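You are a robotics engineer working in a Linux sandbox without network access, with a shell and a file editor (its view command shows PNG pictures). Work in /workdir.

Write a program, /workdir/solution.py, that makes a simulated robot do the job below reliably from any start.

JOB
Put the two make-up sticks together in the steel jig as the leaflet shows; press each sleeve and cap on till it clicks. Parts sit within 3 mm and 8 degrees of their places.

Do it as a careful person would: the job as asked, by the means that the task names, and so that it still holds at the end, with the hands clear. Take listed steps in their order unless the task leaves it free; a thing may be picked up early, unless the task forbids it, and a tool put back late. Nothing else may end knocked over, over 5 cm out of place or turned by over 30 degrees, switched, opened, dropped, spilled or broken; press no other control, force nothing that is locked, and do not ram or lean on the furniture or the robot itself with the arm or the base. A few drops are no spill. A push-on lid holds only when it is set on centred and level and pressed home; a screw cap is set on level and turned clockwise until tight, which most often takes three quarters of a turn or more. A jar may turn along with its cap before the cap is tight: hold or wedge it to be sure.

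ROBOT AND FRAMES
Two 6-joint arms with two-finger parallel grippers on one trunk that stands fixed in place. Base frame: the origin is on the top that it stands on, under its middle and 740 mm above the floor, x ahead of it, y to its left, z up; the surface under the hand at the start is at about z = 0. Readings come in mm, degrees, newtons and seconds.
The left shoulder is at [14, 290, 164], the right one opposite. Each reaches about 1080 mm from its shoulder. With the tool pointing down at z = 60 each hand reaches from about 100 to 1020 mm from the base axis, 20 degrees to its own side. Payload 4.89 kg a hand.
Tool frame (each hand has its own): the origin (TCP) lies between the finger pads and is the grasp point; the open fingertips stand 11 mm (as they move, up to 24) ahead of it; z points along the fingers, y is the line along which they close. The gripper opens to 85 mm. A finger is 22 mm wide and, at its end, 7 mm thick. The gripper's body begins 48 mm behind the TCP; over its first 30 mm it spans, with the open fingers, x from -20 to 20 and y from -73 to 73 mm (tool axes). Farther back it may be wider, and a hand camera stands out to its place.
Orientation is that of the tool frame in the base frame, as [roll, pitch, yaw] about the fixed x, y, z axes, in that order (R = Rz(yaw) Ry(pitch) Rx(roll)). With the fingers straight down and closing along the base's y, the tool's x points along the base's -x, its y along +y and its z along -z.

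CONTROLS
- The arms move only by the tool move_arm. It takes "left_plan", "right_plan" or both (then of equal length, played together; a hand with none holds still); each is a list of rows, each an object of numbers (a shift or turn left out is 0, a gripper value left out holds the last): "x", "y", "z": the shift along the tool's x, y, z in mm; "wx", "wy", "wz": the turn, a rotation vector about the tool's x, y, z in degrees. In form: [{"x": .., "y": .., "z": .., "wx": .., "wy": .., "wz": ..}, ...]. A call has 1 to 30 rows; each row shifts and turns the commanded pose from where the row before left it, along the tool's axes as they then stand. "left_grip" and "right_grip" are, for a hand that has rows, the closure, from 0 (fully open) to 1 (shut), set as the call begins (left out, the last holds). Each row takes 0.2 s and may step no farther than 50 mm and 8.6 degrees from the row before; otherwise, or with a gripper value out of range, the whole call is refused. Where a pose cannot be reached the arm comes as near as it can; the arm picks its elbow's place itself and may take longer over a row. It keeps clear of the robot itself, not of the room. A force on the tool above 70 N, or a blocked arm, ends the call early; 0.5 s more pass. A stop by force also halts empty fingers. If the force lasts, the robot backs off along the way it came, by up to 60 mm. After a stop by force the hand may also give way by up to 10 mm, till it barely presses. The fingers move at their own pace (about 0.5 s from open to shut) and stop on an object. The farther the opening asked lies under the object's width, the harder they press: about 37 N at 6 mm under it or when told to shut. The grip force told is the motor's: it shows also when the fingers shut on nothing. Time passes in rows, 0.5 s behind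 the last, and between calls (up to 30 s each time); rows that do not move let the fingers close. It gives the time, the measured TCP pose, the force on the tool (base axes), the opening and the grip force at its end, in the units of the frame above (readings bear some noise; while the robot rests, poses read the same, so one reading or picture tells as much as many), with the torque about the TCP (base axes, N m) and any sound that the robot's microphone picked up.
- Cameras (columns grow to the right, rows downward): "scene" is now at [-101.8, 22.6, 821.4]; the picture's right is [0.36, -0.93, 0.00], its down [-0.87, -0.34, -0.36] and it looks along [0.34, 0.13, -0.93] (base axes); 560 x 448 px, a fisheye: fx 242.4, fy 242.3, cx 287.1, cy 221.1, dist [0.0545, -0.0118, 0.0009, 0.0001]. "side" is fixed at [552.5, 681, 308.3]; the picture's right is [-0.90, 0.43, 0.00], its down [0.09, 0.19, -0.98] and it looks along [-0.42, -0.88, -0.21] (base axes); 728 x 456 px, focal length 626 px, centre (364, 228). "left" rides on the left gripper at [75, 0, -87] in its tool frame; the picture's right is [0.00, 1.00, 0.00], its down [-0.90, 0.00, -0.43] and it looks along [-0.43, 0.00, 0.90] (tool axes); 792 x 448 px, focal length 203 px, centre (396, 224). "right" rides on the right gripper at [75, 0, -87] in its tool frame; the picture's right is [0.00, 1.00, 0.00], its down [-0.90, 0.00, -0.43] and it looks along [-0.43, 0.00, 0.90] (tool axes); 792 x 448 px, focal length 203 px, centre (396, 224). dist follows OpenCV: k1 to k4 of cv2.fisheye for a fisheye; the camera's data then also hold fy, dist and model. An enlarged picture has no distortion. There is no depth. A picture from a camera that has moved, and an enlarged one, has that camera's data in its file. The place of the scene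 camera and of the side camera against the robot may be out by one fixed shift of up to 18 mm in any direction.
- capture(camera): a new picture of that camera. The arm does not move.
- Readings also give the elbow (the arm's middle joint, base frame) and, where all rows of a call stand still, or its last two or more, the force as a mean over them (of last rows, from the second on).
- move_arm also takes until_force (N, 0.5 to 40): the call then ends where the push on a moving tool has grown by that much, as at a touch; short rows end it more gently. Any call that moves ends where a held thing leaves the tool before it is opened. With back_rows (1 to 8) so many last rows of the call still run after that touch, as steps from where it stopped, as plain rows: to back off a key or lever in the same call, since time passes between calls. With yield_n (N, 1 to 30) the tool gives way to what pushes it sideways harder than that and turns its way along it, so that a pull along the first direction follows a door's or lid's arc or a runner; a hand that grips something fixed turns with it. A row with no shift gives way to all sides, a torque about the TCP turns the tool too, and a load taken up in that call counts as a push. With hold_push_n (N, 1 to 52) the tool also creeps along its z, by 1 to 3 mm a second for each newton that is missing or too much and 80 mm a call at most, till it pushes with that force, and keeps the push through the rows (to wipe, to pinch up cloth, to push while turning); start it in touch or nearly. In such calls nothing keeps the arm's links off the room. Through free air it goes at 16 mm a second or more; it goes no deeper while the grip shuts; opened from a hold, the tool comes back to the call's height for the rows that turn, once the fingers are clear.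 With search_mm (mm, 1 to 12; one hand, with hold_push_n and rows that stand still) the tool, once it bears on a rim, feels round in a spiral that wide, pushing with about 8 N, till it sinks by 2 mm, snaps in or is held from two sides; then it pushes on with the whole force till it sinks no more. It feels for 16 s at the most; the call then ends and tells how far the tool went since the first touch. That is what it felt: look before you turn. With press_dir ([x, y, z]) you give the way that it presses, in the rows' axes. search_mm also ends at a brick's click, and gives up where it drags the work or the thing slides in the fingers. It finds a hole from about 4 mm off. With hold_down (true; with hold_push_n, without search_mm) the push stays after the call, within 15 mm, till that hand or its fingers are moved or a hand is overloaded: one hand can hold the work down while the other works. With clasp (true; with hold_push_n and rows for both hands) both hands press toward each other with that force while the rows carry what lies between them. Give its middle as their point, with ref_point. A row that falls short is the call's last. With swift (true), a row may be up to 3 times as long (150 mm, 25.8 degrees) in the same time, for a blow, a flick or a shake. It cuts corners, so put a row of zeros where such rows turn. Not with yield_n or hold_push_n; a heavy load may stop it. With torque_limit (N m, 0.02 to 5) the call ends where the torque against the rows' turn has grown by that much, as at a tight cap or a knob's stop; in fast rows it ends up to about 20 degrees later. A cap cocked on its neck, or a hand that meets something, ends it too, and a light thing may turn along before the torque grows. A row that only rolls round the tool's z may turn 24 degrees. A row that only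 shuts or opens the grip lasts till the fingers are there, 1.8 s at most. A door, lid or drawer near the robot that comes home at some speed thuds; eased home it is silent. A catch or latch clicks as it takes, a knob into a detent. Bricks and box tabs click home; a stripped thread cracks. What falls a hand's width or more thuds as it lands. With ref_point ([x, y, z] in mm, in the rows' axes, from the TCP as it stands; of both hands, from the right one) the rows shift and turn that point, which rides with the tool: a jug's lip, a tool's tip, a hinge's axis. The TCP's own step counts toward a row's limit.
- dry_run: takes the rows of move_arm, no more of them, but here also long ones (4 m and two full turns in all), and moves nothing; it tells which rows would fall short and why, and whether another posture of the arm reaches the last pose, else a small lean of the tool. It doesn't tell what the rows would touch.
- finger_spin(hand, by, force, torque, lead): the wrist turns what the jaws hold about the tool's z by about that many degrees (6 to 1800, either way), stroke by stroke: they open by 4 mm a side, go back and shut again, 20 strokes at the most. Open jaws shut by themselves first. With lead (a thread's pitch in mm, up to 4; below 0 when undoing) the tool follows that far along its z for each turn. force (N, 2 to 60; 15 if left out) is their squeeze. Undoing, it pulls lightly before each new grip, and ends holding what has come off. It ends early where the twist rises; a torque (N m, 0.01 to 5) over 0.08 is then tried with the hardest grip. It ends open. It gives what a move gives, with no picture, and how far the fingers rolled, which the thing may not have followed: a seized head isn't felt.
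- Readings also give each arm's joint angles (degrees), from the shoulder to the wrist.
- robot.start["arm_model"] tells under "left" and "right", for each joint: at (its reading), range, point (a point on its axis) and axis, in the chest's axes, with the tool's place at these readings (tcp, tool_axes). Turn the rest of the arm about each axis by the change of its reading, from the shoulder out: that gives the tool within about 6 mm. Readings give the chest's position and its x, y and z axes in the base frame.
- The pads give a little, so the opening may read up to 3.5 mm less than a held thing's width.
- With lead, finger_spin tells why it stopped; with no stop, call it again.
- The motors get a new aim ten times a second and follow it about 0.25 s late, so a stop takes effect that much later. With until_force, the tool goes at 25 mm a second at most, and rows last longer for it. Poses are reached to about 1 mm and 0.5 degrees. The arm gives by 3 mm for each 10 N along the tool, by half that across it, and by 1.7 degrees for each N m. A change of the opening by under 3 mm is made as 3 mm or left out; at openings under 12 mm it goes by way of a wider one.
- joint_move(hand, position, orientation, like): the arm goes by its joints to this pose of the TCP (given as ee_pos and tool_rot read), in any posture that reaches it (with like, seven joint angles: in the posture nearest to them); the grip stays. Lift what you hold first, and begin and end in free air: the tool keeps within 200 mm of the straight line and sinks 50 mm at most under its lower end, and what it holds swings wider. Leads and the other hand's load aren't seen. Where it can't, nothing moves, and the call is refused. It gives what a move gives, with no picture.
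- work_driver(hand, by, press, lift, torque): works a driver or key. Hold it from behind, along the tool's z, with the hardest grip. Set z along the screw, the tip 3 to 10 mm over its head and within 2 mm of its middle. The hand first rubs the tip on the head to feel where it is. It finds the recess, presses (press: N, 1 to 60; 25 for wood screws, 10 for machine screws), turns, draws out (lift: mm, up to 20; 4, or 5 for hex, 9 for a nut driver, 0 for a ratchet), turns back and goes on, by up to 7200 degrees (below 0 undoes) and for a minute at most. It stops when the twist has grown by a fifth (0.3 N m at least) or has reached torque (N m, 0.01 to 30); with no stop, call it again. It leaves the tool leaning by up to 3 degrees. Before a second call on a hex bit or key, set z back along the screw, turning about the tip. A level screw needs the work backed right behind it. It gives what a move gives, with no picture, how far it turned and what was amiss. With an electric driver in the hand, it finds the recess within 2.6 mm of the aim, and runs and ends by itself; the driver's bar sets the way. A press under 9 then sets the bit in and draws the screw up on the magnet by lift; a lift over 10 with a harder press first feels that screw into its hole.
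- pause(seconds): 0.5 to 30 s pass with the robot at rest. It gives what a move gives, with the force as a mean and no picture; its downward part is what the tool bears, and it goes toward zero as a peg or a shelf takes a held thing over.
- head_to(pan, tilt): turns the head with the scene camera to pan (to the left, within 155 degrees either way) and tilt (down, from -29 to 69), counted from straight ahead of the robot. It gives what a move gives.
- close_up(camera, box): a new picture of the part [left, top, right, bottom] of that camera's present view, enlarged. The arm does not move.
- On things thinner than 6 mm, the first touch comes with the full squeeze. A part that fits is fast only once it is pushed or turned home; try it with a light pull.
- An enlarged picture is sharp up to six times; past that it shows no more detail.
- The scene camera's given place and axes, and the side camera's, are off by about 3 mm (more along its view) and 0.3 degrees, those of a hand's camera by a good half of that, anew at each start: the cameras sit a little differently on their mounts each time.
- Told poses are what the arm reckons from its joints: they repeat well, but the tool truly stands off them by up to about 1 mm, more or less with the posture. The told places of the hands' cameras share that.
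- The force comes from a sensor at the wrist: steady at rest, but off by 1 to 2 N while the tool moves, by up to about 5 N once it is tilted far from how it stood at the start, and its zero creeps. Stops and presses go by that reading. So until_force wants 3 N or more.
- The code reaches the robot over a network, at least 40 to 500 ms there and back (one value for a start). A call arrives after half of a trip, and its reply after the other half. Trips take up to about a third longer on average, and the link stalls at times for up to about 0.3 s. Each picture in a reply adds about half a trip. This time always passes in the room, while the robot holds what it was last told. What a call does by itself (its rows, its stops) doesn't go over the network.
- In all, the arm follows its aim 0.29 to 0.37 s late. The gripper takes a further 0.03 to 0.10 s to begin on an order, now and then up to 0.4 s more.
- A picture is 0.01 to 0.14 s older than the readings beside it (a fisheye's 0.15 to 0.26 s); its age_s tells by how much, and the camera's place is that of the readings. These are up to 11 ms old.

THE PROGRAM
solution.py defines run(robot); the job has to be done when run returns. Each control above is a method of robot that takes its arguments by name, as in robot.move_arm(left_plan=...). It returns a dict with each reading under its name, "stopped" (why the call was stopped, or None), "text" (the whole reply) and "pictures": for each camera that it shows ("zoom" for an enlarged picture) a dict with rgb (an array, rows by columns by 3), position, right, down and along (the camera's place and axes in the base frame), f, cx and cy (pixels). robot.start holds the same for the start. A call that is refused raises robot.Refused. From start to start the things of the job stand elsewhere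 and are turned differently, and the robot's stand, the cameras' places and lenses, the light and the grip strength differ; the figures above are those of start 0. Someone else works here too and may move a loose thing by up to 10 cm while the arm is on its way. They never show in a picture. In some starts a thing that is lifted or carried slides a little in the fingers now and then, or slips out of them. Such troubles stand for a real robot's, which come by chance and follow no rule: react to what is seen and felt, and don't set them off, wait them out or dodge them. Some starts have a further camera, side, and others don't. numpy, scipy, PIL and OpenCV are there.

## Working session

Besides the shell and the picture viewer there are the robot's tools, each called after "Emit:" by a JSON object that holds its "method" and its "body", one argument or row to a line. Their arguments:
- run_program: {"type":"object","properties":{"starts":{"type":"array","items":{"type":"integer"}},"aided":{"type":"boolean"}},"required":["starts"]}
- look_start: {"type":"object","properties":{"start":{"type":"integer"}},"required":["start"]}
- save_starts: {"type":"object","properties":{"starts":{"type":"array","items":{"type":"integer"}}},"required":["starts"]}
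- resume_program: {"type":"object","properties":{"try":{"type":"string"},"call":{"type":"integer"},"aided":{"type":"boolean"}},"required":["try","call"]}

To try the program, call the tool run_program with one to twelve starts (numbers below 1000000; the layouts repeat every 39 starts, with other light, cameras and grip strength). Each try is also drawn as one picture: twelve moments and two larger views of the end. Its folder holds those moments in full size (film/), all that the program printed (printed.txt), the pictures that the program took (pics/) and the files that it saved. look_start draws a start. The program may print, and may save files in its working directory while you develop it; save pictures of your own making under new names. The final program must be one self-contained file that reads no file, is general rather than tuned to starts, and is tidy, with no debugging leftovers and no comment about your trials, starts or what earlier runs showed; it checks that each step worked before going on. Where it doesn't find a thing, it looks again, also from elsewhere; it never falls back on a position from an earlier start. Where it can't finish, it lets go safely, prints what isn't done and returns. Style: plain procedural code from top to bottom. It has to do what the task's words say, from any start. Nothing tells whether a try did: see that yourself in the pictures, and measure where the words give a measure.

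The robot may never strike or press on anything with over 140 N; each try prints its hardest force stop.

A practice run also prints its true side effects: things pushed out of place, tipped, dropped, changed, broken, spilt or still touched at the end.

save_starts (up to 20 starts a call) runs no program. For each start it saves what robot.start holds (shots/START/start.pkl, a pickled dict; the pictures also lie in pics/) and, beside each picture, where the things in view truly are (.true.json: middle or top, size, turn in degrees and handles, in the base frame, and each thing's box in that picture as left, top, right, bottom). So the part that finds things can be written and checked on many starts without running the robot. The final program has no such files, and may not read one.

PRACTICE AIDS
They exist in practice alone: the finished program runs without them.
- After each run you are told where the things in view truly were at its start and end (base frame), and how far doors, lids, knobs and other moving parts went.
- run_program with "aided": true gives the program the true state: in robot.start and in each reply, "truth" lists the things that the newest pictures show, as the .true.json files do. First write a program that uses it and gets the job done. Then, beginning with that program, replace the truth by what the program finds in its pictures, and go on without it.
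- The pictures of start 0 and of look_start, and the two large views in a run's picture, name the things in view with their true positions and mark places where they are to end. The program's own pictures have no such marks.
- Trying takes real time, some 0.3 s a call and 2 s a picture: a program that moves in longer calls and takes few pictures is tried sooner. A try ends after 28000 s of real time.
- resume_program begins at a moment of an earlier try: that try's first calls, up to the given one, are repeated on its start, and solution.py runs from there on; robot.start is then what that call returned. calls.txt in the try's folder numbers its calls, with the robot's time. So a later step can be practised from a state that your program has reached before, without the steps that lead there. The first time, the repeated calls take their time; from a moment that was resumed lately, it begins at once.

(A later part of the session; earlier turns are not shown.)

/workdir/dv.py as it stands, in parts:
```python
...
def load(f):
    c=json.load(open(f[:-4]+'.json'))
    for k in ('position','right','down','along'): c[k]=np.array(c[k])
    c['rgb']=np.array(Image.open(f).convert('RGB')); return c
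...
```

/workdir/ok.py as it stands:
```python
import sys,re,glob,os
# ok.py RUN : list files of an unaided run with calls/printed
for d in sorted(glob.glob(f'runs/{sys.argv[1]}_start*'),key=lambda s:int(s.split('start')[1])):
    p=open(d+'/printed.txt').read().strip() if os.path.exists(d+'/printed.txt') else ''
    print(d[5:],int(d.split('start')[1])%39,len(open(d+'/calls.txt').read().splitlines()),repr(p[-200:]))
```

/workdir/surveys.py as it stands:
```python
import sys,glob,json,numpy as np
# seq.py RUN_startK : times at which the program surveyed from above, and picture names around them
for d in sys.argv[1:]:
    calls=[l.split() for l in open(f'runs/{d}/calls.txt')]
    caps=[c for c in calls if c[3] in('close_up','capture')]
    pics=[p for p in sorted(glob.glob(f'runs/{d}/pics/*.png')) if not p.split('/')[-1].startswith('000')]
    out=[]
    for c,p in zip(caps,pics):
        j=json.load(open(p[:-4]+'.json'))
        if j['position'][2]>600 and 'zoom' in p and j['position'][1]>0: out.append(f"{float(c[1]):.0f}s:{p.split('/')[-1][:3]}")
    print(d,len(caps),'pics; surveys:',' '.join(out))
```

Emit:
{"method": "run_program", "body": {
  "starts": [1072,1073,1074,1075,1076,1077,1078,1079,1080,1081,1082,1083]
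}}

```text
start 1072: the program ran to its end; ended at 701 s after 365 calls; force stops 0; side effects: none; picture: runs/030_start1072/film.png
truly, at the start (base frame, mm): black twist base middle [243.0, 324.0, 18.0], turned -61.0 degrees; foundation refill middle [342.0, -24.0, 36.0], turned -138.0 degrees; pink twist base middle [272.0, -240.0, 17.0], turned 163.0 degrees; blush refill middle [124.0, 26.0, 32.0], turned 139.0 degrees; slim gold sleeve middle [303.0, 310.0, 19.0], turned 169.0 degrees; black stick cap middle [302.0, 241.0, 21.0], turned 159.0 degrees; wide gold sleeve middle [282.0, 170.0, 26.0], turned 104.0 degrees; pink stick cap middle [84.0, -118.0, 25.0], turned 161.0 degrees; stick leaflet middle [477.0, 12.0, 133.0], turned -88.0 degrees; blue work board middle [216.0, 45.0, 7.0], turned -90.0 degrees; steel jig middle [186.0, 45.0, 18.0], turned -90.0 degrees
truly, at the end (base frame, mm): black twist base middle [187.0, 78.0, 30.0], turned -33.0 degrees; foundation refill middle [186.0, 78.0, 55.0], turned 24.0 degrees; pink twist base middle [186.0, 11.0, 30.0], turned 54.0 degrees; blush refill middle [187.0, 12.0, 51.0], turned 5.0 degrees; slim gold sleeve middle [187.0, 78.0, 57.0], turned -143.0 degrees; black stick cap middle [187.0, 78.0, 65.0], turned -108.0 degrees; wide gold sleeve middle [186.0, 11.0, 53.0], turned -92.0 degrees; pink stick cap middle [186.0, 11.0, 61.0], turned 91.0 degrees

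start 1073: the program ran to its end; ended at 658 s after 349 calls; force stops 0; side effects: none; picture: runs/030_start1073/film.png
truly, at the start (base frame, mm): black twist base middle [99.0, -80.0, 18.0], turned 149.0 degrees; foundation refill middle [118.0, 68.0, 36.0], turned -95.0 degrees; pink twist base middle [106.0, -245.0, 18.0], turned -118.0 degrees; blush refill middle [109.0, -150.0, 32.0], turned 119.0 degrees; slim gold sleeve middle [254.0, -218.0, 19.0], turned -178.0 degrees; black stick cap middle [229.0, 271.0, 13.0], turned 116.0 degrees; wide gold sleeve middle [338.0, -166.0, 26.0], turned -171.0 degrees; pink stick cap middle [240.0, -393.0, 17.0], turned -20.0 degrees; stick leaflet middle [492.0, -49.0, 133.0], turned -87.0 degrees
truly, at the end (base frame, mm): black twist base middle [186.0, -23.0, 30.0], turned 166.0 degrees; foundation refill middle [186.0, -23.0, 55.0], turned 11.0 degrees; pink twist base middle [186.0, -89.0, 30.0], turned 71.0 degrees; blush refill middle [186.0, -89.0, 51.0], turned 109.0 degrees; slim gold sleeve middle [186.0, -23.0, 57.0], turned 45.0 degrees; black stick cap middle [186.0, -23.0, 65.0], turned -120.0 degrees; wide gold sleeve middle [186.0, -89.0, 53.0], turned 15.0 degrees; pink stick cap middle [186.0, -89.0, 61.0], turned 105.0 degrees

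start 1074: the program ran to its end; ended at 886 s after 429 calls; force stops 0; side effects: none; picture: runs/030_start1074/film.png
truly, at the start (base frame, mm): black twist base middle [434.0, 326.0, 18.0], turned 77.0 degrees; foundation refill middle [140.0, 324.0, 9.0], turned 91.0 degrees; pink twist base middle [267.0, -174.0, 18.0], turned -8.0 degrees; blush refill middle [406.0, -181.0, 32.0], turned -30.0 degrees; slim gold sleeve middle [426.0, 187.0, 19.0], turned 131.0 degrees; black stick cap middle [214.0, 351.0, 21.0], turned 166.0 degrees; wide gold sleeve middle [415.0, -7.0, 26.0], turned -21.0 degrees; pink stick cap middle [205.0, 16.0, 25.0], turned -72.0 degrees; stick leaflet middle [579.0, 136.0, 133.0], turned -90.0 degrees; blue work board middle [316.0, 95.0, 7.0], turned -90.0 degrees
truly, at the end (base frame, mm): black twist base middle [286.0, 128.0, 30.0], turned 152.0 degrees; foundation refill middle [286.0, 128.0, 55.0], turned -98.0 degrees; pink twist base middle [287.0, 62.0, 30.0], turned -149.0 degrees; blush refill middle [286.0, 62.0, 51.0], turned 177.0 degrees; slim gold sleeve middle [286.0, 128.0, 57.0], turned -132.0 degrees; black stick cap middle [286.0, 128.0, 65.0], turned -47.0 degrees; wide gold sleeve middle [287.0, 62.0, 53.0], turned 166.0 degrees; pink stick cap middle [287.0, 62.0, 61.0], turned 37.0 degrees

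start 1075: the program ran to its end; ended at 841 s after 372 calls; force stops 0; side effects: none; picture: runs/030_start1075/film.png
truly, at the start (base frame, mm): black twist base middle [315.0, 40.0, 18.0], turned 29.0 degrees; foundation refill middle [317.0, 196.0, 36.0], turned -4.0 degrees; pink twist base middle [325.0, -220.0, 18.0], turned 172.0 degrees; blush refill middle [197.0, -329.0, 32.0], turned 143.0 degrees; slim gold sleeve middle [194.0, 239.0, 16.0], turned 63.0 degrees; black stick cap middle [154.0, 56.0, 21.0], turned -131.0 degrees; wide gold sleeve middle [391.0, -139.0, 26.0], turned 37.0 degrees; pink stick cap middle [173.0, -114.0, 25.0], turned 166.0 degrees; stick leaflet middle [545.0, -102.0, 133.0], turned -89.0 degrees
truly, at the end (base frame, mm): black twist base middle [236.0, -22.0, 30.0], turned 90.0 degrees; foundation refill middle [236.0, -22.0, 55.0], turned -65.0 degrees; pink twist base middle [236.0, -88.0, 30.0], turned 68.0 degrees; blush refill middle [235.0, -87.0, 51.0], turned -21.0 degrees; slim gold sleeve middle [236.0, -22.0, 57.0], turned -77.0 degrees; black stick cap middle [236.0, -22.0, 65.0], turned 129.0 degrees; wide gold sleeve middle [236.0, -88.0, 53.0], turned -142.0 degrees; pink stick cap middle [236.0, -88.0, 61.0], turned -102.0 degrees

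start 1076: the program ran to its end; ended at 860 s after 441 calls; force stops 0; side effects: none; picture: runs/030_start1076/film.png
truly, at the start (base frame, mm): black twist base middle [117.0, -132.0, 15.0], turned 48.0 degrees; foundation refill middle [362.0, 186.0, 36.0], turned 50.0 degrees; pink twist base middle [318.0, 17.0, 18.0], turned 110.0 degrees; blush refill middle [297.0, -328.0, 32.0], turned 96.0 degrees; slim gold sleeve middle [258.0, 145.0, 19.0], turned 167.0 degrees; black stick cap middle [349.0, 99.0, 21.0], turned -17.0 degrees; wide gold sleeve middle [384.0, -306.0, 26.0], turned 115.0 degrees; pink stick cap middle [150.0, -81.0, 25.0], turned 4.0 degrees; stick leaflet middle [539.0, -96.0, 133.0], turned -85.0 degrees; blue work board middle [266.0, -55.0, 7.0], turned -90.0 degrees; steel jig middle [236.0, -55.0, 18.0], turned -90.0 degrees
truly, at the end (base frame, mm): black twist base middle [236.0, -22.0, 30.0], turned 114.0 degrees; foundation refill middle [235.0, -22.0, 55.0], turned -139.0 degrees; pink twist base middle [236.0, -89.0, 30.0], turned -83.0 degrees; blush refill middle [235.0, -89.0, 51.0], turned 64.0 degrees; slim gold sleeve middle [236.0, -22.0, 57.0], turned -128.0 degrees; black stick cap middle [236.0, -22.0, 65.0], turned 129.0 degrees; wide gold sleeve middle [236.0, -89.0, 53.0], turned 52.0 degrees; pink stick cap middle [236.0, -89.0, 61.0], turned -58.0 degrees

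start 1077: the program ran to its end; ended at 665 s after 345 calls; force stops 0; side effects: none; picture: runs/030_start1077/film.png
truly, at the start (base frame, mm): black twist base middle [429.0, 113.0, 18.0], turned 110.0 degrees; foundation refill middle [202.0, 259.0, 36.0], turned 69.0 degrees; pink twist base middle [288.0, -215.0, 18.0], turned 162.0 degrees; blush refill middle [417.0, -152.0, 32.0], turned -125.0 degrees; slim gold sleeve middle [214.0, 25.0, 19.0], turned -177.0 degrees; black stick cap middle [347.0, 102.0, 21.0], turned -49.0 degrees; wide gold sleeve middle [397.0, -13.0, 26.0], turned 144.0 degrees; pink stick cap middle [208.0, -166.0, 25.0], turned -169.0 degrees; stick leaflet middle [582.0, 78.0, 133.0], turned -88.0 degrees; blue work board middle [316.0, 45.0, 7.0], turned -90.0 degrees; steel jig middle [286.0, 45.0, 18.0], turned -90.0 degrees
truly, at the end (base frame, mm): black twist base middle [286.0, 78.0, 30.0], turned -143.0 degrees; foundation refill middle [286.0, 78.0, 55.0], turned 100.0 degrees; pink twist base middle [286.0, 13.0, 30.0], turned -4.0 degrees; blush refill middle [287.0, 12.0, 51.0], turned 85.0 degrees; slim gold sleeve middle [286.0, 78.0, 57.0], turned -98.0 degrees; black stick cap middle [286.0, 78.0, 65.0], turned 108.0 degrees; wide gold sleeve middle [286.0, 13.0, 53.0], turned -32.0 degrees; pink stick cap middle [286.0, 13.0, 61.0], turned -52.0 degrees

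start 1078: the program ran to its end; ended at 730 s after 359 calls; force stops 0; side effects: none; picture: runs/030_start1078/film.png
truly, at the start (base frame, mm): black twist base middle [212.0, -39.0, 18.0], turned -178.0 degrees; foundation refill middle [439.0, -9.0, 36.0], turned 159.0 degrees; pink twist base middle [360.0, -292.0, 16.0], turned 80.0 degrees; blush refill middle [213.0, -261.0, 32.0], turned 0.0 degrees; slim gold sleeve middle [177.0, -123.0, 19.0], turned 164.0 degrees; black stick cap middle [444.0, -88.0, 21.0], turned -96.0 degrees; wide gold sleeve middle [405.0, -198.0, 26.0], turned 144.0 degrees; pink stick cap middle [205.0, 43.0, 25.0], turned 110.0 degrees; stick leaflet middle [594.0, 29.0, 133.0], turned -93.0 degrees; blue work board middle [316.0, -5.0, 7.0], turned -90.0 degrees; steel jig middle [286.0, -5.0, 18.0], turned -90.0 degrees
truly, at the end (base frame, mm): black twist base middle [287.0, 29.0, 30.0], turned 142.0 degrees; foundation refill middle [287.0, 29.0, 55.0], turned 0.0 degrees; pink twist base middle [287.0, -38.0, 30.0], turned -77.0 degrees; blush refill middle [287.0, -38.0, 51.0], turned -37.0 degrees; slim gold sleeve middle [287.0, 29.0, 57.0], turned 163.0 degrees; black stick cap middle [287.0, 29.0, 65.0], turned 129.0 degrees; wide gold sleeve middle [287.0, -38.0, 53.0], turned 40.0 degrees; pink stick cap middle [287.0, -38.0, 61.0], turned 84.0 degrees

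start 1079: the program ran to its end; ended at 835 s after 411 calls; force stops 0; side effects: none; picture: runs/030_start1079/film.png
truly, at the start (base frame, mm): black twist base middle [179.0, 156.0, 18.0], turned 53.0 degrees; foundation refill middle [319.0, 264.0, 9.0], turned 5.0 degrees; pink twist base middle [214.0, -119.0, 18.0], turned 27.0 degrees; blush refill middle [399.0, -231.0, 32.0], turned 120.0 degrees; slim gold sleeve middle [179.0, 205.0, 19.0], turned 117.0 degrees; black stick cap middle [295.0, 170.0, 21.0], turned -19.0 degrees; wide gold sleeve middle [308.0, 47.0, 26.0], turned -63.0 degrees; pink stick cap middle [327.0, -366.0, 17.0], turned 29.0 degrees; stick leaflet middle [581.0, -78.0, 133.0], turned -93.0 degrees; blue work board middle [316.0, -55.0, 7.0], turned -90.0 degrees; steel jig middle [286.0, -55.0, 18.0], turned -90.0 degrees
truly, at the end (base frame, mm): black twist base middle [287.0, -22.0, 30.0], turned 114.0 degrees; foundation refill middle [287.0, -22.0, 55.0], turned -35.0 degrees; pink twist base middle [286.0, -88.0, 30.0], turned -154.0 degrees; blush refill middle [286.0, -87.0, 51.0], turned 30.0 degrees; slim gold sleeve middle [287.0, -22.0, 57.0], turned 53.0 degrees; black stick cap middle [287.0, -22.0, 65.0], turned 118.0 degrees; wide gold sleeve middle [286.0, -87.0, 53.0], turned 101.0 degrees; pink stick cap middle [286.0, -87.0, 61.0], turned 58.0 degrees

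start 1080: the program ran to its end; ended at 811 s after 397 calls; force stops 0; side effects: none; picture: runs/030_start1080/film.png
truly, at the start (base frame, mm): black twist base middle [159.0, 229.0, 18.0], turned 174.0 degrees; foundation refill middle [335.0, 305.0, 9.0], turned -4.0 degrees; pink twist base middle [316.0, -277.0, 18.0], turned -110.0 degrees; blush refill middle [381.0, -222.0, 32.0], turned -76.0 degrees; slim gold sleeve middle [345.0, 124.0, 19.0], turned 139.0 degrees; black stick cap middle [90.0, 213.0, 13.0], turned -165.0 degrees; wide gold sleeve middle [177.0, -270.0, 26.0], turned -101.0 degrees; pink stick cap middle [336.0, -137.0, 25.0], turned -19.0 degrees; stick leaflet middle [534.0, 11.0, 133.0], turned -86.0 degrees; blue work board middle [266.0, -5.0, 7.0], turned -90.0 degrees; steel jig middle [236.0, -5.0, 18.0], turned -90.0 degrees
truly, at the end (base frame, mm): black twist base middle [236.0, 27.0, 30.0], turned -83.0 degrees; foundation refill middle [236.0, 27.0, 55.0], turned -125.0 degrees; pink twist base middle [236.0, -39.0, 30.0], turned 85.0 degrees; blush refill middle [236.0, -39.0, 51.0], turned -170.0 degrees; slim gold sleeve middle [236.0, 27.0, 57.0], turned -126.0 degrees; black stick cap middle [236.0, 27.0, 65.0], turned -25.0 degrees; wide gold sleeve middle [236.0, -39.0, 53.0], turned 19.0 degrees; pink stick cap middle [236.0, -39.0, 61.0], turned -142.0 degrees

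start 1081: the program ran to its end; ended at 707 s after 328 calls; force stops 0; side effects: none; picture: runs/030_start1081/film.png
truly, at the start (base frame, mm): black twist base middle [438.0, 136.0, 18.0], turned -133.0 degrees; foundation refill middle [252.0, 158.0, 36.0], turned -119.0 degrees; pink twist base middle [194.0, -236.0, 18.0], turned -144.0 degrees; blush refill middle [415.0, -216.0, 32.0], turned 153.0 degrees; slim gold sleeve middle [384.0, 175.0, 19.0], turned 133.0 degrees; black stick cap middle [321.0, 130.0, 21.0], turned 41.0 degrees; wide gold sleeve middle [365.0, -28.0, 26.0], turned -62.0 degrees; pink stick cap middle [312.0, -7.0, 25.0], turned 169.0 degrees; stick leaflet middle [582.0, -147.0, 133.0], turned -92.0 degrees; blue work board middle [316.0, -105.0, 7.0], turned -90.0 degrees; steel jig middle [286.0, -105.0, 18.0], turned -90.0 degrees
truly, at the end (base frame, mm): black twist base middle [286.0, -72.0, 30.0], turned -128.0 degrees; foundation refill middle [286.0, -72.0, 55.0], turned 31.0 degrees; pink twist base middle [286.0, -138.0, 30.0], turned 53.0 degrees; blush refill middle [287.0, -138.0, 51.0], turned 49.0 degrees; slim gold sleeve middle [286.0, -72.0, 57.0], turned 94.0 degrees; black stick cap middle [286.0, -72.0, 65.0], turned 118.0 degrees; wide gold sleeve middle [286.0, -138.0, 53.0], turned 74.0 degrees; pink stick cap middle [286.0, -138.0, 61.0], turned -41.0 degrees

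start 1082: the program ran to its end; ended at 692 s after 353 calls; force stops 0; side effects: none; picture: runs/030_start1082/film.png
truly, at the start (base frame, mm): black twist base middle [436.0, 187.0, 18.0], turned 123.0 degrees; foundation refill middle [402.0, 99.0, 36.0], turned 69.0 degrees; pink twist base middle [270.0, -292.0, 16.0], turned -42.0 degrees; blush refill middle [365.0, -270.0, 32.0], turned -62.0 degrees; slim gold sleeve middle [220.0, 245.0, 19.0], turned -177.0 degrees; black stick cap middle [377.0, -74.0, 21.0], turned 57.0 degrees; wide gold sleeve middle [204.0, 84.0, 26.0], turned 5.0 degrees; pink stick cap middle [442.0, -117.0, 25.0], turned -97.0 degrees; stick leaflet middle [589.0, 37.0, 133.0], turned -90.0 degrees; blue work board middle [316.0, -5.0, 7.0], turned -90.0 degrees; steel jig middle [286.0, -5.0, 18.0], turned -90.0 degrees
truly, at the end (base frame, mm): black twist base middle [287.0, 28.0, 30.0], turned -55.0 degrees; foundation refill middle [287.0, 28.0, 55.0], turned -132.0 degrees; pink twist base middle [286.0, -37.0, 30.0], turned 130.0 degrees; blush refill middle [286.0, -37.0, 51.0], turned 151.0 degrees; slim gold sleeve middle [287.0, 28.0, 57.0], turned -160.0 degrees; black stick cap middle [287.0, 28.0, 65.0], turned -60.0 degrees; wide gold sleeve middle [286.0, -37.0, 53.0], turned -162.0 degrees; pink stick cap middle [286.0, -37.0, 61.0], turned -28.0 degrees

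start 1083: the program ran to its end; ended at 885 s after 431 calls; force stops 0; side effects: none; picture: runs/030_start1083/film.png
truly, at the start (base frame, mm): black twist base middle [63.0, -170.0, 10.0], turned 71.0 degrees; foundation refill middle [222.0, 200.0, 36.0], turned 82.0 degrees; pink twist base middle [382.0, 15.0, 18.0], turned 9.0 degrees; blush refill middle [264.0, -325.0, 32.0], turned 157.0 degrees; slim gold sleeve middle [307.0, 191.0, 19.0], turned 112.0 degrees; black stick cap middle [393.0, -47.0, 21.0], turned -162.0 degrees; wide gold sleeve middle [379.0, 104.0, 26.0], turned 81.0 degrees; pink stick cap middle [359.0, -298.0, 25.0], turned 122.0 degrees; stick leaflet middle [528.0, -55.0, 133.0], turned -90.0 degrees; blue work board middle [266.0, -55.0, 7.0], turned -90.0 degrees; steel jig middle [236.0, -55.0, 18.0], turned -90.0 degrees
truly, at the end (base frame, mm): black twist base middle [237.0, -22.0, 30.0], turned 114.0 degrees; foundation refill middle [237.0, -22.0, 55.0], turned -134.0 degrees; pink twist base middle [236.0, -88.0, 30.0], turned -49.0 degrees; blush refill middle [236.0, -88.0, 51.0], turned 130.0 degrees; slim gold sleeve middle [237.0, -22.0, 57.0], turned -149.0 degrees; black stick cap middle [237.0, -22.0, 65.0], turned -119.0 degrees; wide gold sleeve middle [236.0, -88.0, 53.0], turned 164.0 degrees; pink stick cap middle [236.0, -88.0, 61.0], turned 144.0 degrees
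```

```bash
cd /workdir && cmp solution.py old/final_v3.py && echo "solution.py == final_v3"; python3 ok.py 030 | awk '{print $1,$3,$4}' | tr '\n' ';'; echo; python3 surveys.py $(ls runs | grep ^030)
```

```text
solution.py == final_v3
030_start1072 365 '';030_start1073 349 '';030_start1074 429 '';030_start1075 372 '';030_start1076 441 '';030_start1077 345 '';030_start1078 359 '';030_start1079 411 '';030_start1080 397 '';030_start1081 328 '';030_start1082 353 '';030_start1083 431 '';
030_start1072 55 pics; surveys: 19s:015 185s:117
030_start1073 49 pics; surveys: 19s:015
030_start1074 59 pics; surveys: 20s:015 698s:390
030_start1075 54 pics; surveys: 22s:015 203s:123
030_start1076 71 pics; surveys: 20s:015 372s:228
030_start1077 47 pics; surveys: 18s:014
030_start1078 49 pics; surveys: 20s:015
030_start1079 59 pics; surveys: 19s:015 116s:068 415s:240
030_start1080 61 pics; surveys: 21s:015 357s:211 516s:290
030_start1081 47 pics; surveys: 21s:015
030_start1082 49 pics; surveys: 20s:015
030_start1083 65 pics; surveys: 20s:015 160s:101 477s:275 627s:350
```

Emit:
{"method": "run_program", "body": {
  "starts": [1084,1085,1086,1087,1088,1089,1090,1091,1092,1094,1095,1096]
}}

```text
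start 1084: the program ran to its end; ended at 876 s after 438 calls; force stops 0; side effects: none; picture: runs/031_start1084/film.png
truly, at the start (base frame, mm): black twist base middle [378.0, 143.0, 18.0], turned -130.0 degrees; foundation refill middle [142.0, 253.0, 36.0], turned -55.0 degrees; pink twist base middle [350.0, -102.0, 18.0], turned -165.0 degrees; blush refill middle [131.0, -34.0, 32.0], turned 58.0 degrees; slim gold sleeve middle [367.0, 97.0, 19.0], turned -178.0 degrees; black stick cap middle [340.0, 265.0, 21.0], turned -41.0 degrees; wide gold sleeve middle [345.0, -42.0, 26.0], turned -91.0 degrees; pink stick cap middle [385.0, -159.0, 25.0], turned -68.0 degrees; stick leaflet middle [543.0, 40.0, 133.0], turned -87.0 degrees
truly, at the end (base frame, mm): black twist base middle [236.0, 78.0, 30.0], turned -66.0 degrees; foundation refill middle [236.0, 78.0, 55.0], turned 101.0 degrees; pink twist base middle [236.0, 12.0, 30.0], turned 145.0 degrees; blush refill middle [236.0, 12.0, 51.0], turned -39.0 degrees; slim gold sleeve middle [236.0, 78.0, 57.0], turned -47.0 degrees; black stick cap middle [236.0, 78.0, 65.0], turned 114.0 degrees; wide gold sleeve middle [236.0, 12.0, 53.0], turned 111.0 degrees; pink stick cap middle [236.0, 12.0, 61.0], turned -59.0 degrees

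start 1085: the program ran to its end; ended at 779 s after 399 calls; force stops 0; side effects: none; picture: runs/031_start1085/film.png
truly, at the start (base frame, mm): black twist base middle [215.0, 260.0, 18.0], turned 119.0 degrees; foundation refill middle [444.0, 166.0, 36.0], turned -128.0 degrees; pink twist base middle [402.0, -252.0, 18.0], turned -18.0 degrees; blush refill middle [281.0, -282.0, 32.0], turned 66.0 degrees; slim gold sleeve middle [303.0, 229.0, 19.0], turned 143.0 degrees; black stick cap middle [214.0, 189.0, 21.0], turned 70.0 degrees; wide gold sleeve middle [374.0, 83.0, 26.0], turned 93.0 degrees; pink stick cap middle [221.0, -185.0, 25.0], turned 137.0 degrees; stick leaflet middle [590.0, -53.0, 133.0], turned -89.0 degrees; blue work board middle [316.0, -5.0, 7.0], turned -90.0 degrees; steel jig middle [286.0, -5.0, 18.0], turned -90.0 degrees
truly, at the end (base frame, mm): black twist base middle [286.0, 27.0, 30.0], turned 174.0 degrees; foundation refill middle [285.0, 27.0, 55.0], turned -34.0 degrees; pink twist base middle [285.0, -39.0, 30.0], turned -168.0 degrees; blush refill middle [285.0, -39.0, 51.0], turned -69.0 degrees; slim gold sleeve middle [286.0, 27.0, 57.0], turned 134.0 degrees; black stick cap middle [286.0, 27.0, 65.0], turned -151.0 degrees; wide gold sleeve middle [285.0, -39.0, 53.0], turned -88.0 degrees; pink stick cap middle [285.0, -39.0, 61.0], turned 170.0 degrees

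start 1086: the program ran to its end; ended at 770 s after 374 calls; force stops 0; side effects: none; picture: runs/031_start1086/film.png
truly, at the start (base frame, mm): black twist base middle [387.0, -133.0, 18.0], turned 150.0 degrees; foundation refill middle [176.0, 216.0, 36.0], turned 117.0 degrees; pink twist base middle [162.0, -198.0, 18.0], turned 28.0 degrees; blush refill middle [381.0, -308.0, 32.0], turned 155.0 degrees; slim gold sleeve middle [159.0, 47.0, 19.0], turned -166.0 degrees; black stick cap middle [322.0, -142.0, 21.0], turned -167.0 degrees; wide gold sleeve middle [331.0, 24.0, 26.0], turned 41.0 degrees; pink stick cap middle [306.0, -368.0, 17.0], turned -89.0 degrees; stick leaflet middle [533.0, -52.0, 133.0], turned -90.0 degrees; blue work board middle [266.0, -55.0, 7.0], turned -90.0 degrees; steel jig middle [236.0, -55.0, 18.0], turned -90.0 degrees
truly, at the end (base frame, mm): black twist base middle [236.0, -23.0, 30.0], turned -141.0 degrees; foundation refill middle [236.0, -22.0, 55.0], turned -176.0 degrees; pink twist base middle [235.0, -88.0, 30.0], turned 28.0 degrees; blush refill middle [235.0, -88.0, 51.0], turned 24.0 degrees; slim gold sleeve middle [236.0, -23.0, 57.0], turned 142.0 degrees; black stick cap middle [236.0, -23.0, 65.0], turned 68.0 degrees; wide gold sleeve middle [235.0, -88.0, 53.0], turned -151.0 degrees; pink stick cap middle [235.0, -88.0, 61.0], turned -120.0 degrees

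start 1087: the program ran to its end; ended at 819 s after 390 calls; force stops 0; side effects: none; picture: runs/031_start1087/film.png
truly, at the start (base frame, mm): black twist base middle [294.0, 13.0, 18.0], turned -54.0 degrees; foundation refill middle [413.0, 23.0, 36.0], turned -75.0 degrees; pink twist base middle [376.0, -38.0, 18.0], turned 119.0 degrees; blush refill middle [426.0, -337.0, 32.0], turned -163.0 degrees; slim gold sleeve middle [406.0, 162.0, 19.0], turned -177.0 degrees; black stick cap middle [190.0, 73.0, 21.0], turned -110.0 degrees; wide gold sleeve middle [221.0, -114.0, 26.0], turned -63.0 degrees; pink stick cap middle [444.0, -160.0, 25.0], turned -65.0 degrees; stick leaflet middle [585.0, -80.0, 133.0], turned -92.0 degrees
truly, at the end (base frame, mm): black twist base middle [287.0, -72.0, 30.0], turned 8.0 degrees; foundation refill middle [287.0, -72.0, 55.0], turned 93.0 degrees; pink twist base middle [286.0, -138.0, 30.0], turned -79.0 degrees; blush refill middle [286.0, -138.0, 51.0], turned 76.0 degrees; slim gold sleeve middle [287.0, -72.0, 57.0], turned 100.0 degrees; black stick cap middle [287.0, -72.0, 65.0], turned 119.0 degrees; wide gold sleeve middle [286.0, -138.0, 53.0], turned 60.0 degrees; pink stick cap middle [286.0, -138.0, 61.0], turned -39.0 degrees

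start 1088: the program ran to its end; ended at 854 s after 400 calls; force stops 0; side effects: none; picture: runs/031_start1088/film.png
truly, at the start (base frame, mm): black twist base middle [263.0, -226.0, 18.0], turned 2.0 degrees; foundation refill middle [269.0, 252.0, 28.0], turned -175.0 degrees; pink twist base middle [439.0, -95.0, 18.0], turned -109.0 degrees; blush refill middle [409.0, 19.0, 32.0], turned -155.0 degrees; slim gold sleeve middle [392.0, 90.0, 19.0], turned 134.0 degrees; black stick cap middle [293.0, 217.0, 21.0], turned 45.0 degrees; wide gold sleeve middle [400.0, -241.0, 26.0], turned -41.0 degrees; pink stick cap middle [408.0, -158.0, 25.0], turned -137.0 degrees; stick leaflet middle [578.0, -70.0, 133.0], turned -89.0 degrees; blue work board middle [316.0, -55.0, 7.0], turned -90.0 degrees
truly, at the end (base frame, mm): black twist base middle [287.0, -22.0, 30.0], turned 18.0 degrees; foundation refill middle [287.0, -22.0, 55.0], turned 123.0 degrees; pink twist base middle [287.0, -88.0, 30.0], turned 128.0 degrees; blush refill middle [287.0, -87.0, 51.0], turned 8.0 degrees; slim gold sleeve middle [287.0, -22.0, 57.0], turned 41.0 degrees; black stick cap middle [287.0, -22.0, 65.0], turned 172.0 degrees; wide gold sleeve middle [287.0, -88.0, 53.0], turned -132.0 degrees; pink stick cap middle [287.0, -88.0, 61.0], turned 123.0 degrees

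start 1089: the program ran to its end; ended at 834 s after 395 calls; force stops 0; side effects: none; picture: runs/031_start1089/film.png
truly, at the start (base frame, mm): black twist base middle [165.0, 70.0, 14.0], turned -2.0 degrees; foundation refill middle [211.0, 84.0, 36.0], turned 75.0 degrees; pink twist base middle [207.0, -144.0, 18.0], turned 62.0 degrees; blush refill middle [145.0, -215.0, 12.0], turned 90.0 degrees; slim gold sleeve middle [404.0, -37.0, 19.0], turned -150.0 degrees; black stick cap middle [385.0, 29.0, 21.0], turned 123.0 degrees; wide gold sleeve middle [203.0, -357.0, 26.0], turned 155.0 degrees; pink stick cap middle [391.0, -186.0, 25.0], turned -153.0 degrees; stick leaflet middle [585.0, -125.0, 133.0], turned -92.0 degrees; blue work board middle [316.0, -105.0, 7.0], turned -90.0 degrees; steel jig middle [286.0, -105.0, 18.0], turned -90.0 degrees
truly, at the end (base frame, mm): black twist base middle [287.0, -72.0, 30.0], turned 96.0 degrees; foundation refill middle [287.0, -72.0, 55.0], turned -148.0 degrees; pink twist base middle [286.0, -138.0, 30.0], turned -87.0 degrees; blush refill middle [286.0, -139.0, 51.0], turned -103.0 degrees; slim gold sleeve middle [287.0, -72.0, 57.0], turned 125.0 degrees; black stick cap middle [287.0, -72.0, 65.0], turned 44.0 degrees; wide gold sleeve middle [286.0, -138.0, 53.0], turned 125.0 degrees; pink stick cap middle [286.0, -138.0, 61.0], turned 88.0 degrees

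start 1090: the program ran to its end; ended at 899 s after 405 calls; force stops 0; side effects: none; picture: runs/031_start1090/film.png
truly, at the start (base frame, mm): black twist base middle [190.0, -108.0, 18.0], turned 96.0 degrees; foundation refill middle [207.0, 272.0, 36.0], turned 50.0 degrees; pink twist base middle [179.0, -239.0, 18.0], turned 45.0 degrees; blush refill middle [299.0, -274.0, 32.0], turned 95.0 degrees; slim gold sleeve middle [262.0, 165.0, 19.0], turned 53.0 degrees; black stick cap middle [306.0, 135.0, 21.0], turned 149.0 degrees; wide gold sleeve middle [414.0, -205.0, 26.0], turned -33.0 degrees; pink stick cap middle [405.0, -264.0, 25.0], turned -118.0 degrees; stick leaflet middle [573.0, 27.0, 133.0], turned -90.0 degrees; blue work board middle [316.0, -5.0, 7.0], turned -90.0 degrees; steel jig middle [286.0, -5.0, 18.0], turned -90.0 degrees
truly, at the end (base frame, mm): black twist base middle [286.0, 28.0, 30.0], turned 160.0 degrees; foundation refill middle [286.0, 28.0, 55.0], turned 82.0 degrees; pink twist base middle [287.0, -38.0, 30.0], turned 63.0 degrees; blush refill middle [287.0, -38.0, 51.0], turned -38.0 degrees; slim gold sleeve middle [286.0, 28.0, 57.0], turned 125.0 degrees; black stick cap middle [286.0, 28.0, 65.0], turned 131.0 degrees; wide gold sleeve middle [287.0, -38.0, 53.0], turned 177.0 degrees; pink stick cap middle [287.0, -38.0, 61.0], turned 128.0 degrees

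start 1091: the program ran to its end; ended at 819 s after 366 calls; force stops 0; side effects: none; picture: runs/031_start1091/film.png
truly, at the start (base frame, mm): black twist base middle [135.0, 234.0, 18.0], turned 179.0 degrees; foundation refill middle [210.0, 264.0, 36.0], turned 31.0 degrees; pink twist base middle [387.0, -63.0, 18.0], turned 46.0 degrees; blush refill middle [371.0, -141.0, 32.0], turned -34.0 degrees; slim gold sleeve middle [261.0, 293.0, 15.0], turned 67.0 degrees; black stick cap middle [319.0, 48.0, 21.0], turned 165.0 degrees; wide gold sleeve middle [260.0, -142.0, 26.0], turned -16.0 degrees; pink stick cap middle [121.0, -86.0, 25.0], turned -117.0 degrees; stick leaflet middle [545.0, -28.0, 133.0], turned -87.0 degrees; blue work board middle [266.0, -5.0, 7.0], turned -90.0 degrees; steel jig middle [236.0, -5.0, 18.0], turned -90.0 degrees
truly, at the end (base frame, mm): black twist base middle [236.0, 28.0, 30.0], turned -58.0 degrees; foundation refill middle [236.0, 28.0, 55.0], turned 77.0 degrees; pink twist base middle [235.0, -38.0, 30.0], turned -121.0 degrees; blush refill middle [236.0, -38.0, 51.0], turned -173.0 degrees; slim gold sleeve middle [236.0, 28.0, 57.0], turned -126.0 degrees; black stick cap middle [236.0, 28.0, 65.0], turned 150.0 degrees; wide gold sleeve middle [235.0, -38.0, 53.0], turned -169.0 degrees; pink stick cap middle [235.0, -38.0, 61.0], turned 170.0 degrees

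start 1092: the program ran to its end; ended at 735 s after 363 calls; force stops 0; side effects: none; picture: runs/031_start1092/film.png
truly, at the start (base frame, mm): black twist base middle [282.0, 174.0, 18.0], turned 121.0 degrees; foundation refill middle [314.0, 240.0, 28.0], turned -88.0 degrees; pink twist base middle [371.0, -437.0, 10.0], turned -48.0 degrees; blush refill middle [192.0, -193.0, 32.0], turned 95.0 degrees; slim gold sleeve middle [436.0, 129.0, 19.0], turned 160.0 degrees; black stick cap middle [410.0, 48.0, 21.0], turned 116.0 degrees; wide gold sleeve middle [223.0, -258.0, 26.0], turned -112.0 degrees; pink stick cap middle [209.0, -354.0, 25.0], turned -117.0 degrees; stick leaflet middle [597.0, -154.0, 133.0], turned -94.0 degrees; blue work board middle [316.0, -105.0, 7.0], turned -90.0 degrees; steel jig middle [286.0, -105.0, 18.0], turned -90.0 degrees
truly, at the end (base frame, mm): black twist base middle [287.0, -72.0, 30.0], turned 80.0 degrees; foundation refill middle [286.0, -72.0, 55.0], turned 65.0 degrees; pink twist base middle [286.0, -137.0, 30.0], turned -165.0 degrees; blush refill middle [286.0, -137.0, 51.0], turned 83.0 degrees; slim gold sleeve middle [287.0, -72.0, 57.0], turned -55.0 degrees; black stick cap middle [287.0, -72.0, 65.0], turned -55.0 degrees; wide gold sleeve middle [286.0, -137.0, 53.0], turned 101.0 degrees; pink stick cap middle [286.0, -137.0, 61.0], turned 2.0 degrees

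start 1094: the program ran to its end; ended at 1014 s after 492 calls; force stops 0; side effects: none; picture: runs/031_start1094/film.png
truly, at the start (base frame, mm): black twist base middle [240.0, 262.0, 18.0], turned -52.0 degrees; foundation refill middle [314.0, 131.0, 36.0], turned -176.0 degrees; pink twist base middle [365.0, -102.0, 18.0], turned -124.0 degrees; blush refill middle [93.0, -81.0, 12.0], turned 91.0 degrees; slim gold sleeve middle [259.0, 205.0, 19.0], turned 106.0 degrees; black stick cap middle [392.0, 74.0, 21.0], turned -179.0 degrees; wide gold sleeve middle [256.0, -220.0, 26.0], turned -170.0 degrees; pink stick cap middle [249.0, -157.0, 25.0], turned 155.0 degrees; stick leaflet middle [543.0, 47.0, 133.0], turned -89.0 degrees; blue work board middle [266.0, 45.0, 7.0], turned -90.0 degrees; steel jig middle [236.0, 45.0, 18.0], turned -90.0 degrees
truly, at the end (base frame, mm): black twist base middle [236.0, 77.0, 30.0], turned 51.0 degrees; foundation refill middle [236.0, 77.0, 55.0], turned 14.0 degrees; pink twist base middle [235.0, 11.0, 30.0], turned 121.0 degrees; blush refill middle [235.0, 11.0, 51.0], turned 11.0 degrees; slim gold sleeve middle [236.0, 77.0, 57.0], turned -137.0 degrees; black stick cap middle [236.0, 77.0, 65.0], turned 27.0 degrees; wide gold sleeve middle [235.0, 11.0, 53.0], turned 33.0 degrees; pink stick cap middle [235.0, 11.0, 61.0], turned -72.0 degrees

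start 1095: the program ran to its end; ended at 973 s after 414 calls; force stops 0; side effects: none; picture: runs/031_start1095/film.png
truly, at the start (base frame, mm): black twist base middle [299.0, 357.0, 10.0], turned 176.0 degrees; foundation refill middle [157.0, 81.0, 36.0], turned 99.0 degrees; pink twist base middle [380.0, -32.0, 18.0], turned 116.0 degrees; blush refill middle [344.0, -120.0, 32.0], turned -138.0 degrees; slim gold sleeve middle [130.0, -79.0, 19.0], turned -125.0 degrees; black stick cap middle [200.0, 344.0, 18.0], turned -27.0 degrees; wide gold sleeve middle [259.0, -218.0, 26.0], turned -122.0 degrees; pink stick cap middle [142.0, -220.0, 25.0], turned 154.0 degrees; stick leaflet middle [535.0, 40.0, 133.0], turned -93.0 degrees
truly, at the end (base frame, mm): black twist base middle [236.0, 78.0, 30.0], turned 175.0 degrees; foundation refill middle [235.0, 78.0, 55.0], turned -95.0 degrees; pink twist base middle [235.0, 12.0, 30.0], turned -47.0 degrees; blush refill middle [235.0, 12.0, 51.0], turned 84.0 degrees; slim gold sleeve middle [236.0, 78.0, 57.0], turned 80.0 degrees; black stick cap middle [236.0, 78.0, 65.0], turned 8.0 degrees; wide gold sleeve middle [235.0, 12.0, 53.0], turned 120.0 degrees; pink stick cap middle [235.0, 12.0, 61.0], turned 67.0 degrees

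start 1096: the program ran to its end; ended at 1143 s after 595 calls; force stops 0; side effects: none; picture: runs/031_start1096/film.png
truly, at the start (base frame, mm): black twist base middle [222.0, 240.0, 10.0], turned 150.0 degrees; foundation refill middle [368.0, -36.0, 36.0], turned -72.0 degrees; pink twist base middle [395.0, -325.0, 18.0], turned 10.0 degrees; blush refill middle [345.0, -367.0, 32.0], turned -118.0 degrees; slim gold sleeve middle [344.0, 237.0, 11.0], turned -71.0 degrees; black stick cap middle [157.0, 95.0, 17.0], turned -152.0 degrees; wide gold sleeve middle [208.0, -1.0, 26.0], turned -70.0 degrees; pink stick cap middle [397.0, -430.0, 17.0], turned 75.0 degrees; stick leaflet middle [574.0, -121.0, 133.0], turned -92.0 degrees; blue work board middle [316.0, -105.0, 7.0], turned -90.0 degrees; steel jig middle [286.0, -105.0, 18.0], turned -90.0 degrees
truly, at the end (base frame, mm): black twist base middle [286.0, -72.0, 30.0], turned 88.0 degrees; foundation refill middle [286.0, -72.0, 55.0], turned 96.0 degrees; pink twist base middle [286.0, -138.0, 30.0], turned -149.0 degrees; blush refill middle [286.0, -137.0, 51.0], turned 106.0 degrees; slim gold sleeve middle [286.0, -72.0, 57.0], turned 81.0 degrees; black stick cap middle [286.0, -72.0, 65.0], turned 168.0 degrees; wide gold sleeve middle [286.0, -138.0, 53.0], turned 125.0 degrees; pink stick cap middle [286.0, -138.0, 61.0], turned -107.0 degrees
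```

```bash
cd /workdir; python3 ok.py 031 | awk '{print $1,$3,$4}' | tr '\n' ';'; echo; cat > redo.py <<'E'
import glob,json
from PIL import Image,ImageDraw
ev=[];tries=set()
for d in sorted(glob.glob('runs/029_start*')+glob.glob('runs/03[01]_start*')):
    calls=[l.split() for l in open(d+'/calls.txt')]
    caps=[c for c in calls if c[3] in('close_up','capture')]
    pics=[p for p in sorted(glob.glob(d+'/pics/*.png')) if not p.split('/')[-1].startswith('000')]
    z=[json.load(open(p[:-4]+'.json'))['position'] for p in pics]
    for i,(c,p) in enumerate(zip(caps,pics)):
        if i>5 and z[i][2]>600 and z[i-1][2]<600:
            ev.append((f"{d[-4:]} {float(c[1]):.0f}s",pics[i-1],pics[i+2])); tries.add(d)
print(len(ev),'redos in',len(tries),'tries')
W,H,cols=190,108,4
M=Image.new('RGB',((2*W+10)*cols,H*((len(ev)+cols-1)//cols)))
for k,(t,a,b) in enumerate(ev):
    for j,f in enumerate((a,b)):
        i=Image.open(f).convert('RGB').resize((W,H),Image.LANCZOS)
        if j==0: ImageDraw.Draw(i).text((2,2),t,fill=(255,255,0))
        M.paste(i,(k%cols*(2*W+10)+j*W,k//cols*H))
M.save('/tmp/redo.png')
E
python3 redo.py
```

```text
031_start1084 438 '';031_start1085 399 '';031_start1086 374 '';031_start1087 390 '';031_start1088 400 '';031_start1089 395 '';031_start1090 405 '';031_start1091 366 '';031_start1092 363 '';031_start1094 492 '';031_start1095 414 '';031_start1096 595 '';
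37 redos in 23 tries
```

View /tmp/redo.png

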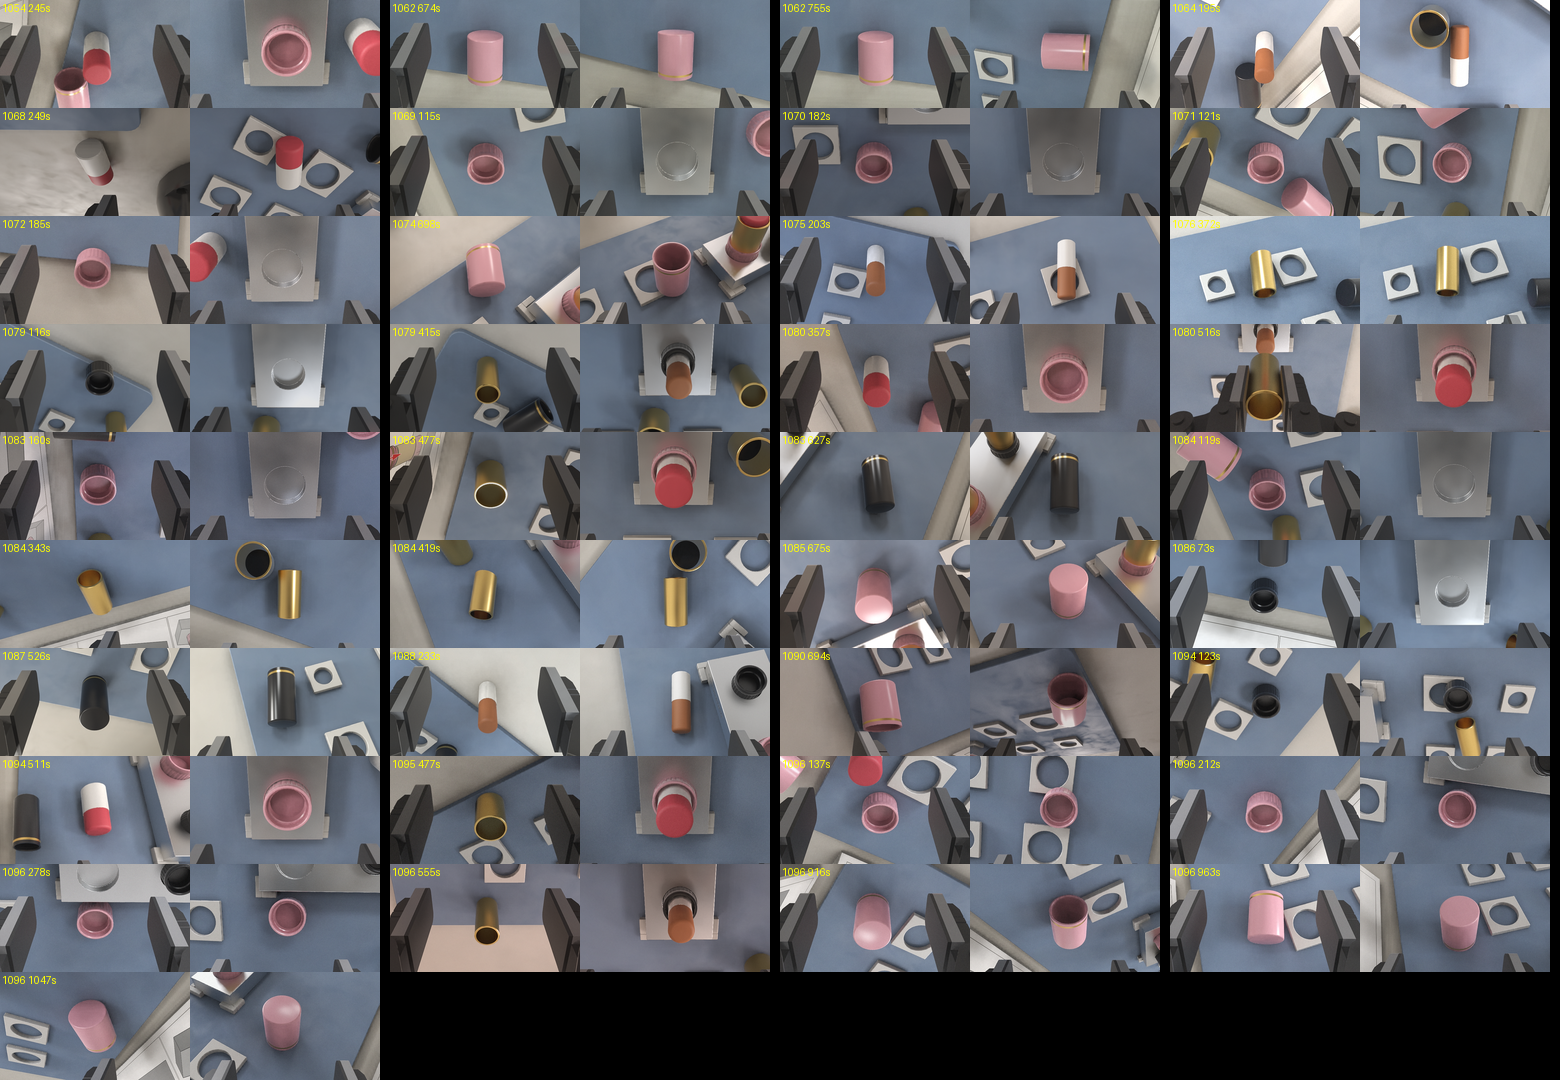

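```bash
cd /workdir && cmp solution.py old/final_v3.py && echo "identical to tested build" && python3 -m py_compile solution.py && echo compiles && wc -l solution.py && grep -nE "open\(|pickle|truth|imwrite|imread|\.save\(|np\.load" solution.py; echo "--- prints:"; grep -n "print(" solution.py
```

```text
identical to tested build
compiles
1548 solution.py
--- prints:
342:            print("A move was refused:", refusal)
1512:            print("The", name, "was not found.")
1519:                print("The", name, "could not be put in.")
1528:            print("The", PARTS[top].stick, "stick is not seen in its pocket.")
1544:        print("The jig was not found.")
1546:        print("Not done:", ", ".join(name for name in PARTS if name not in job.seated))
```

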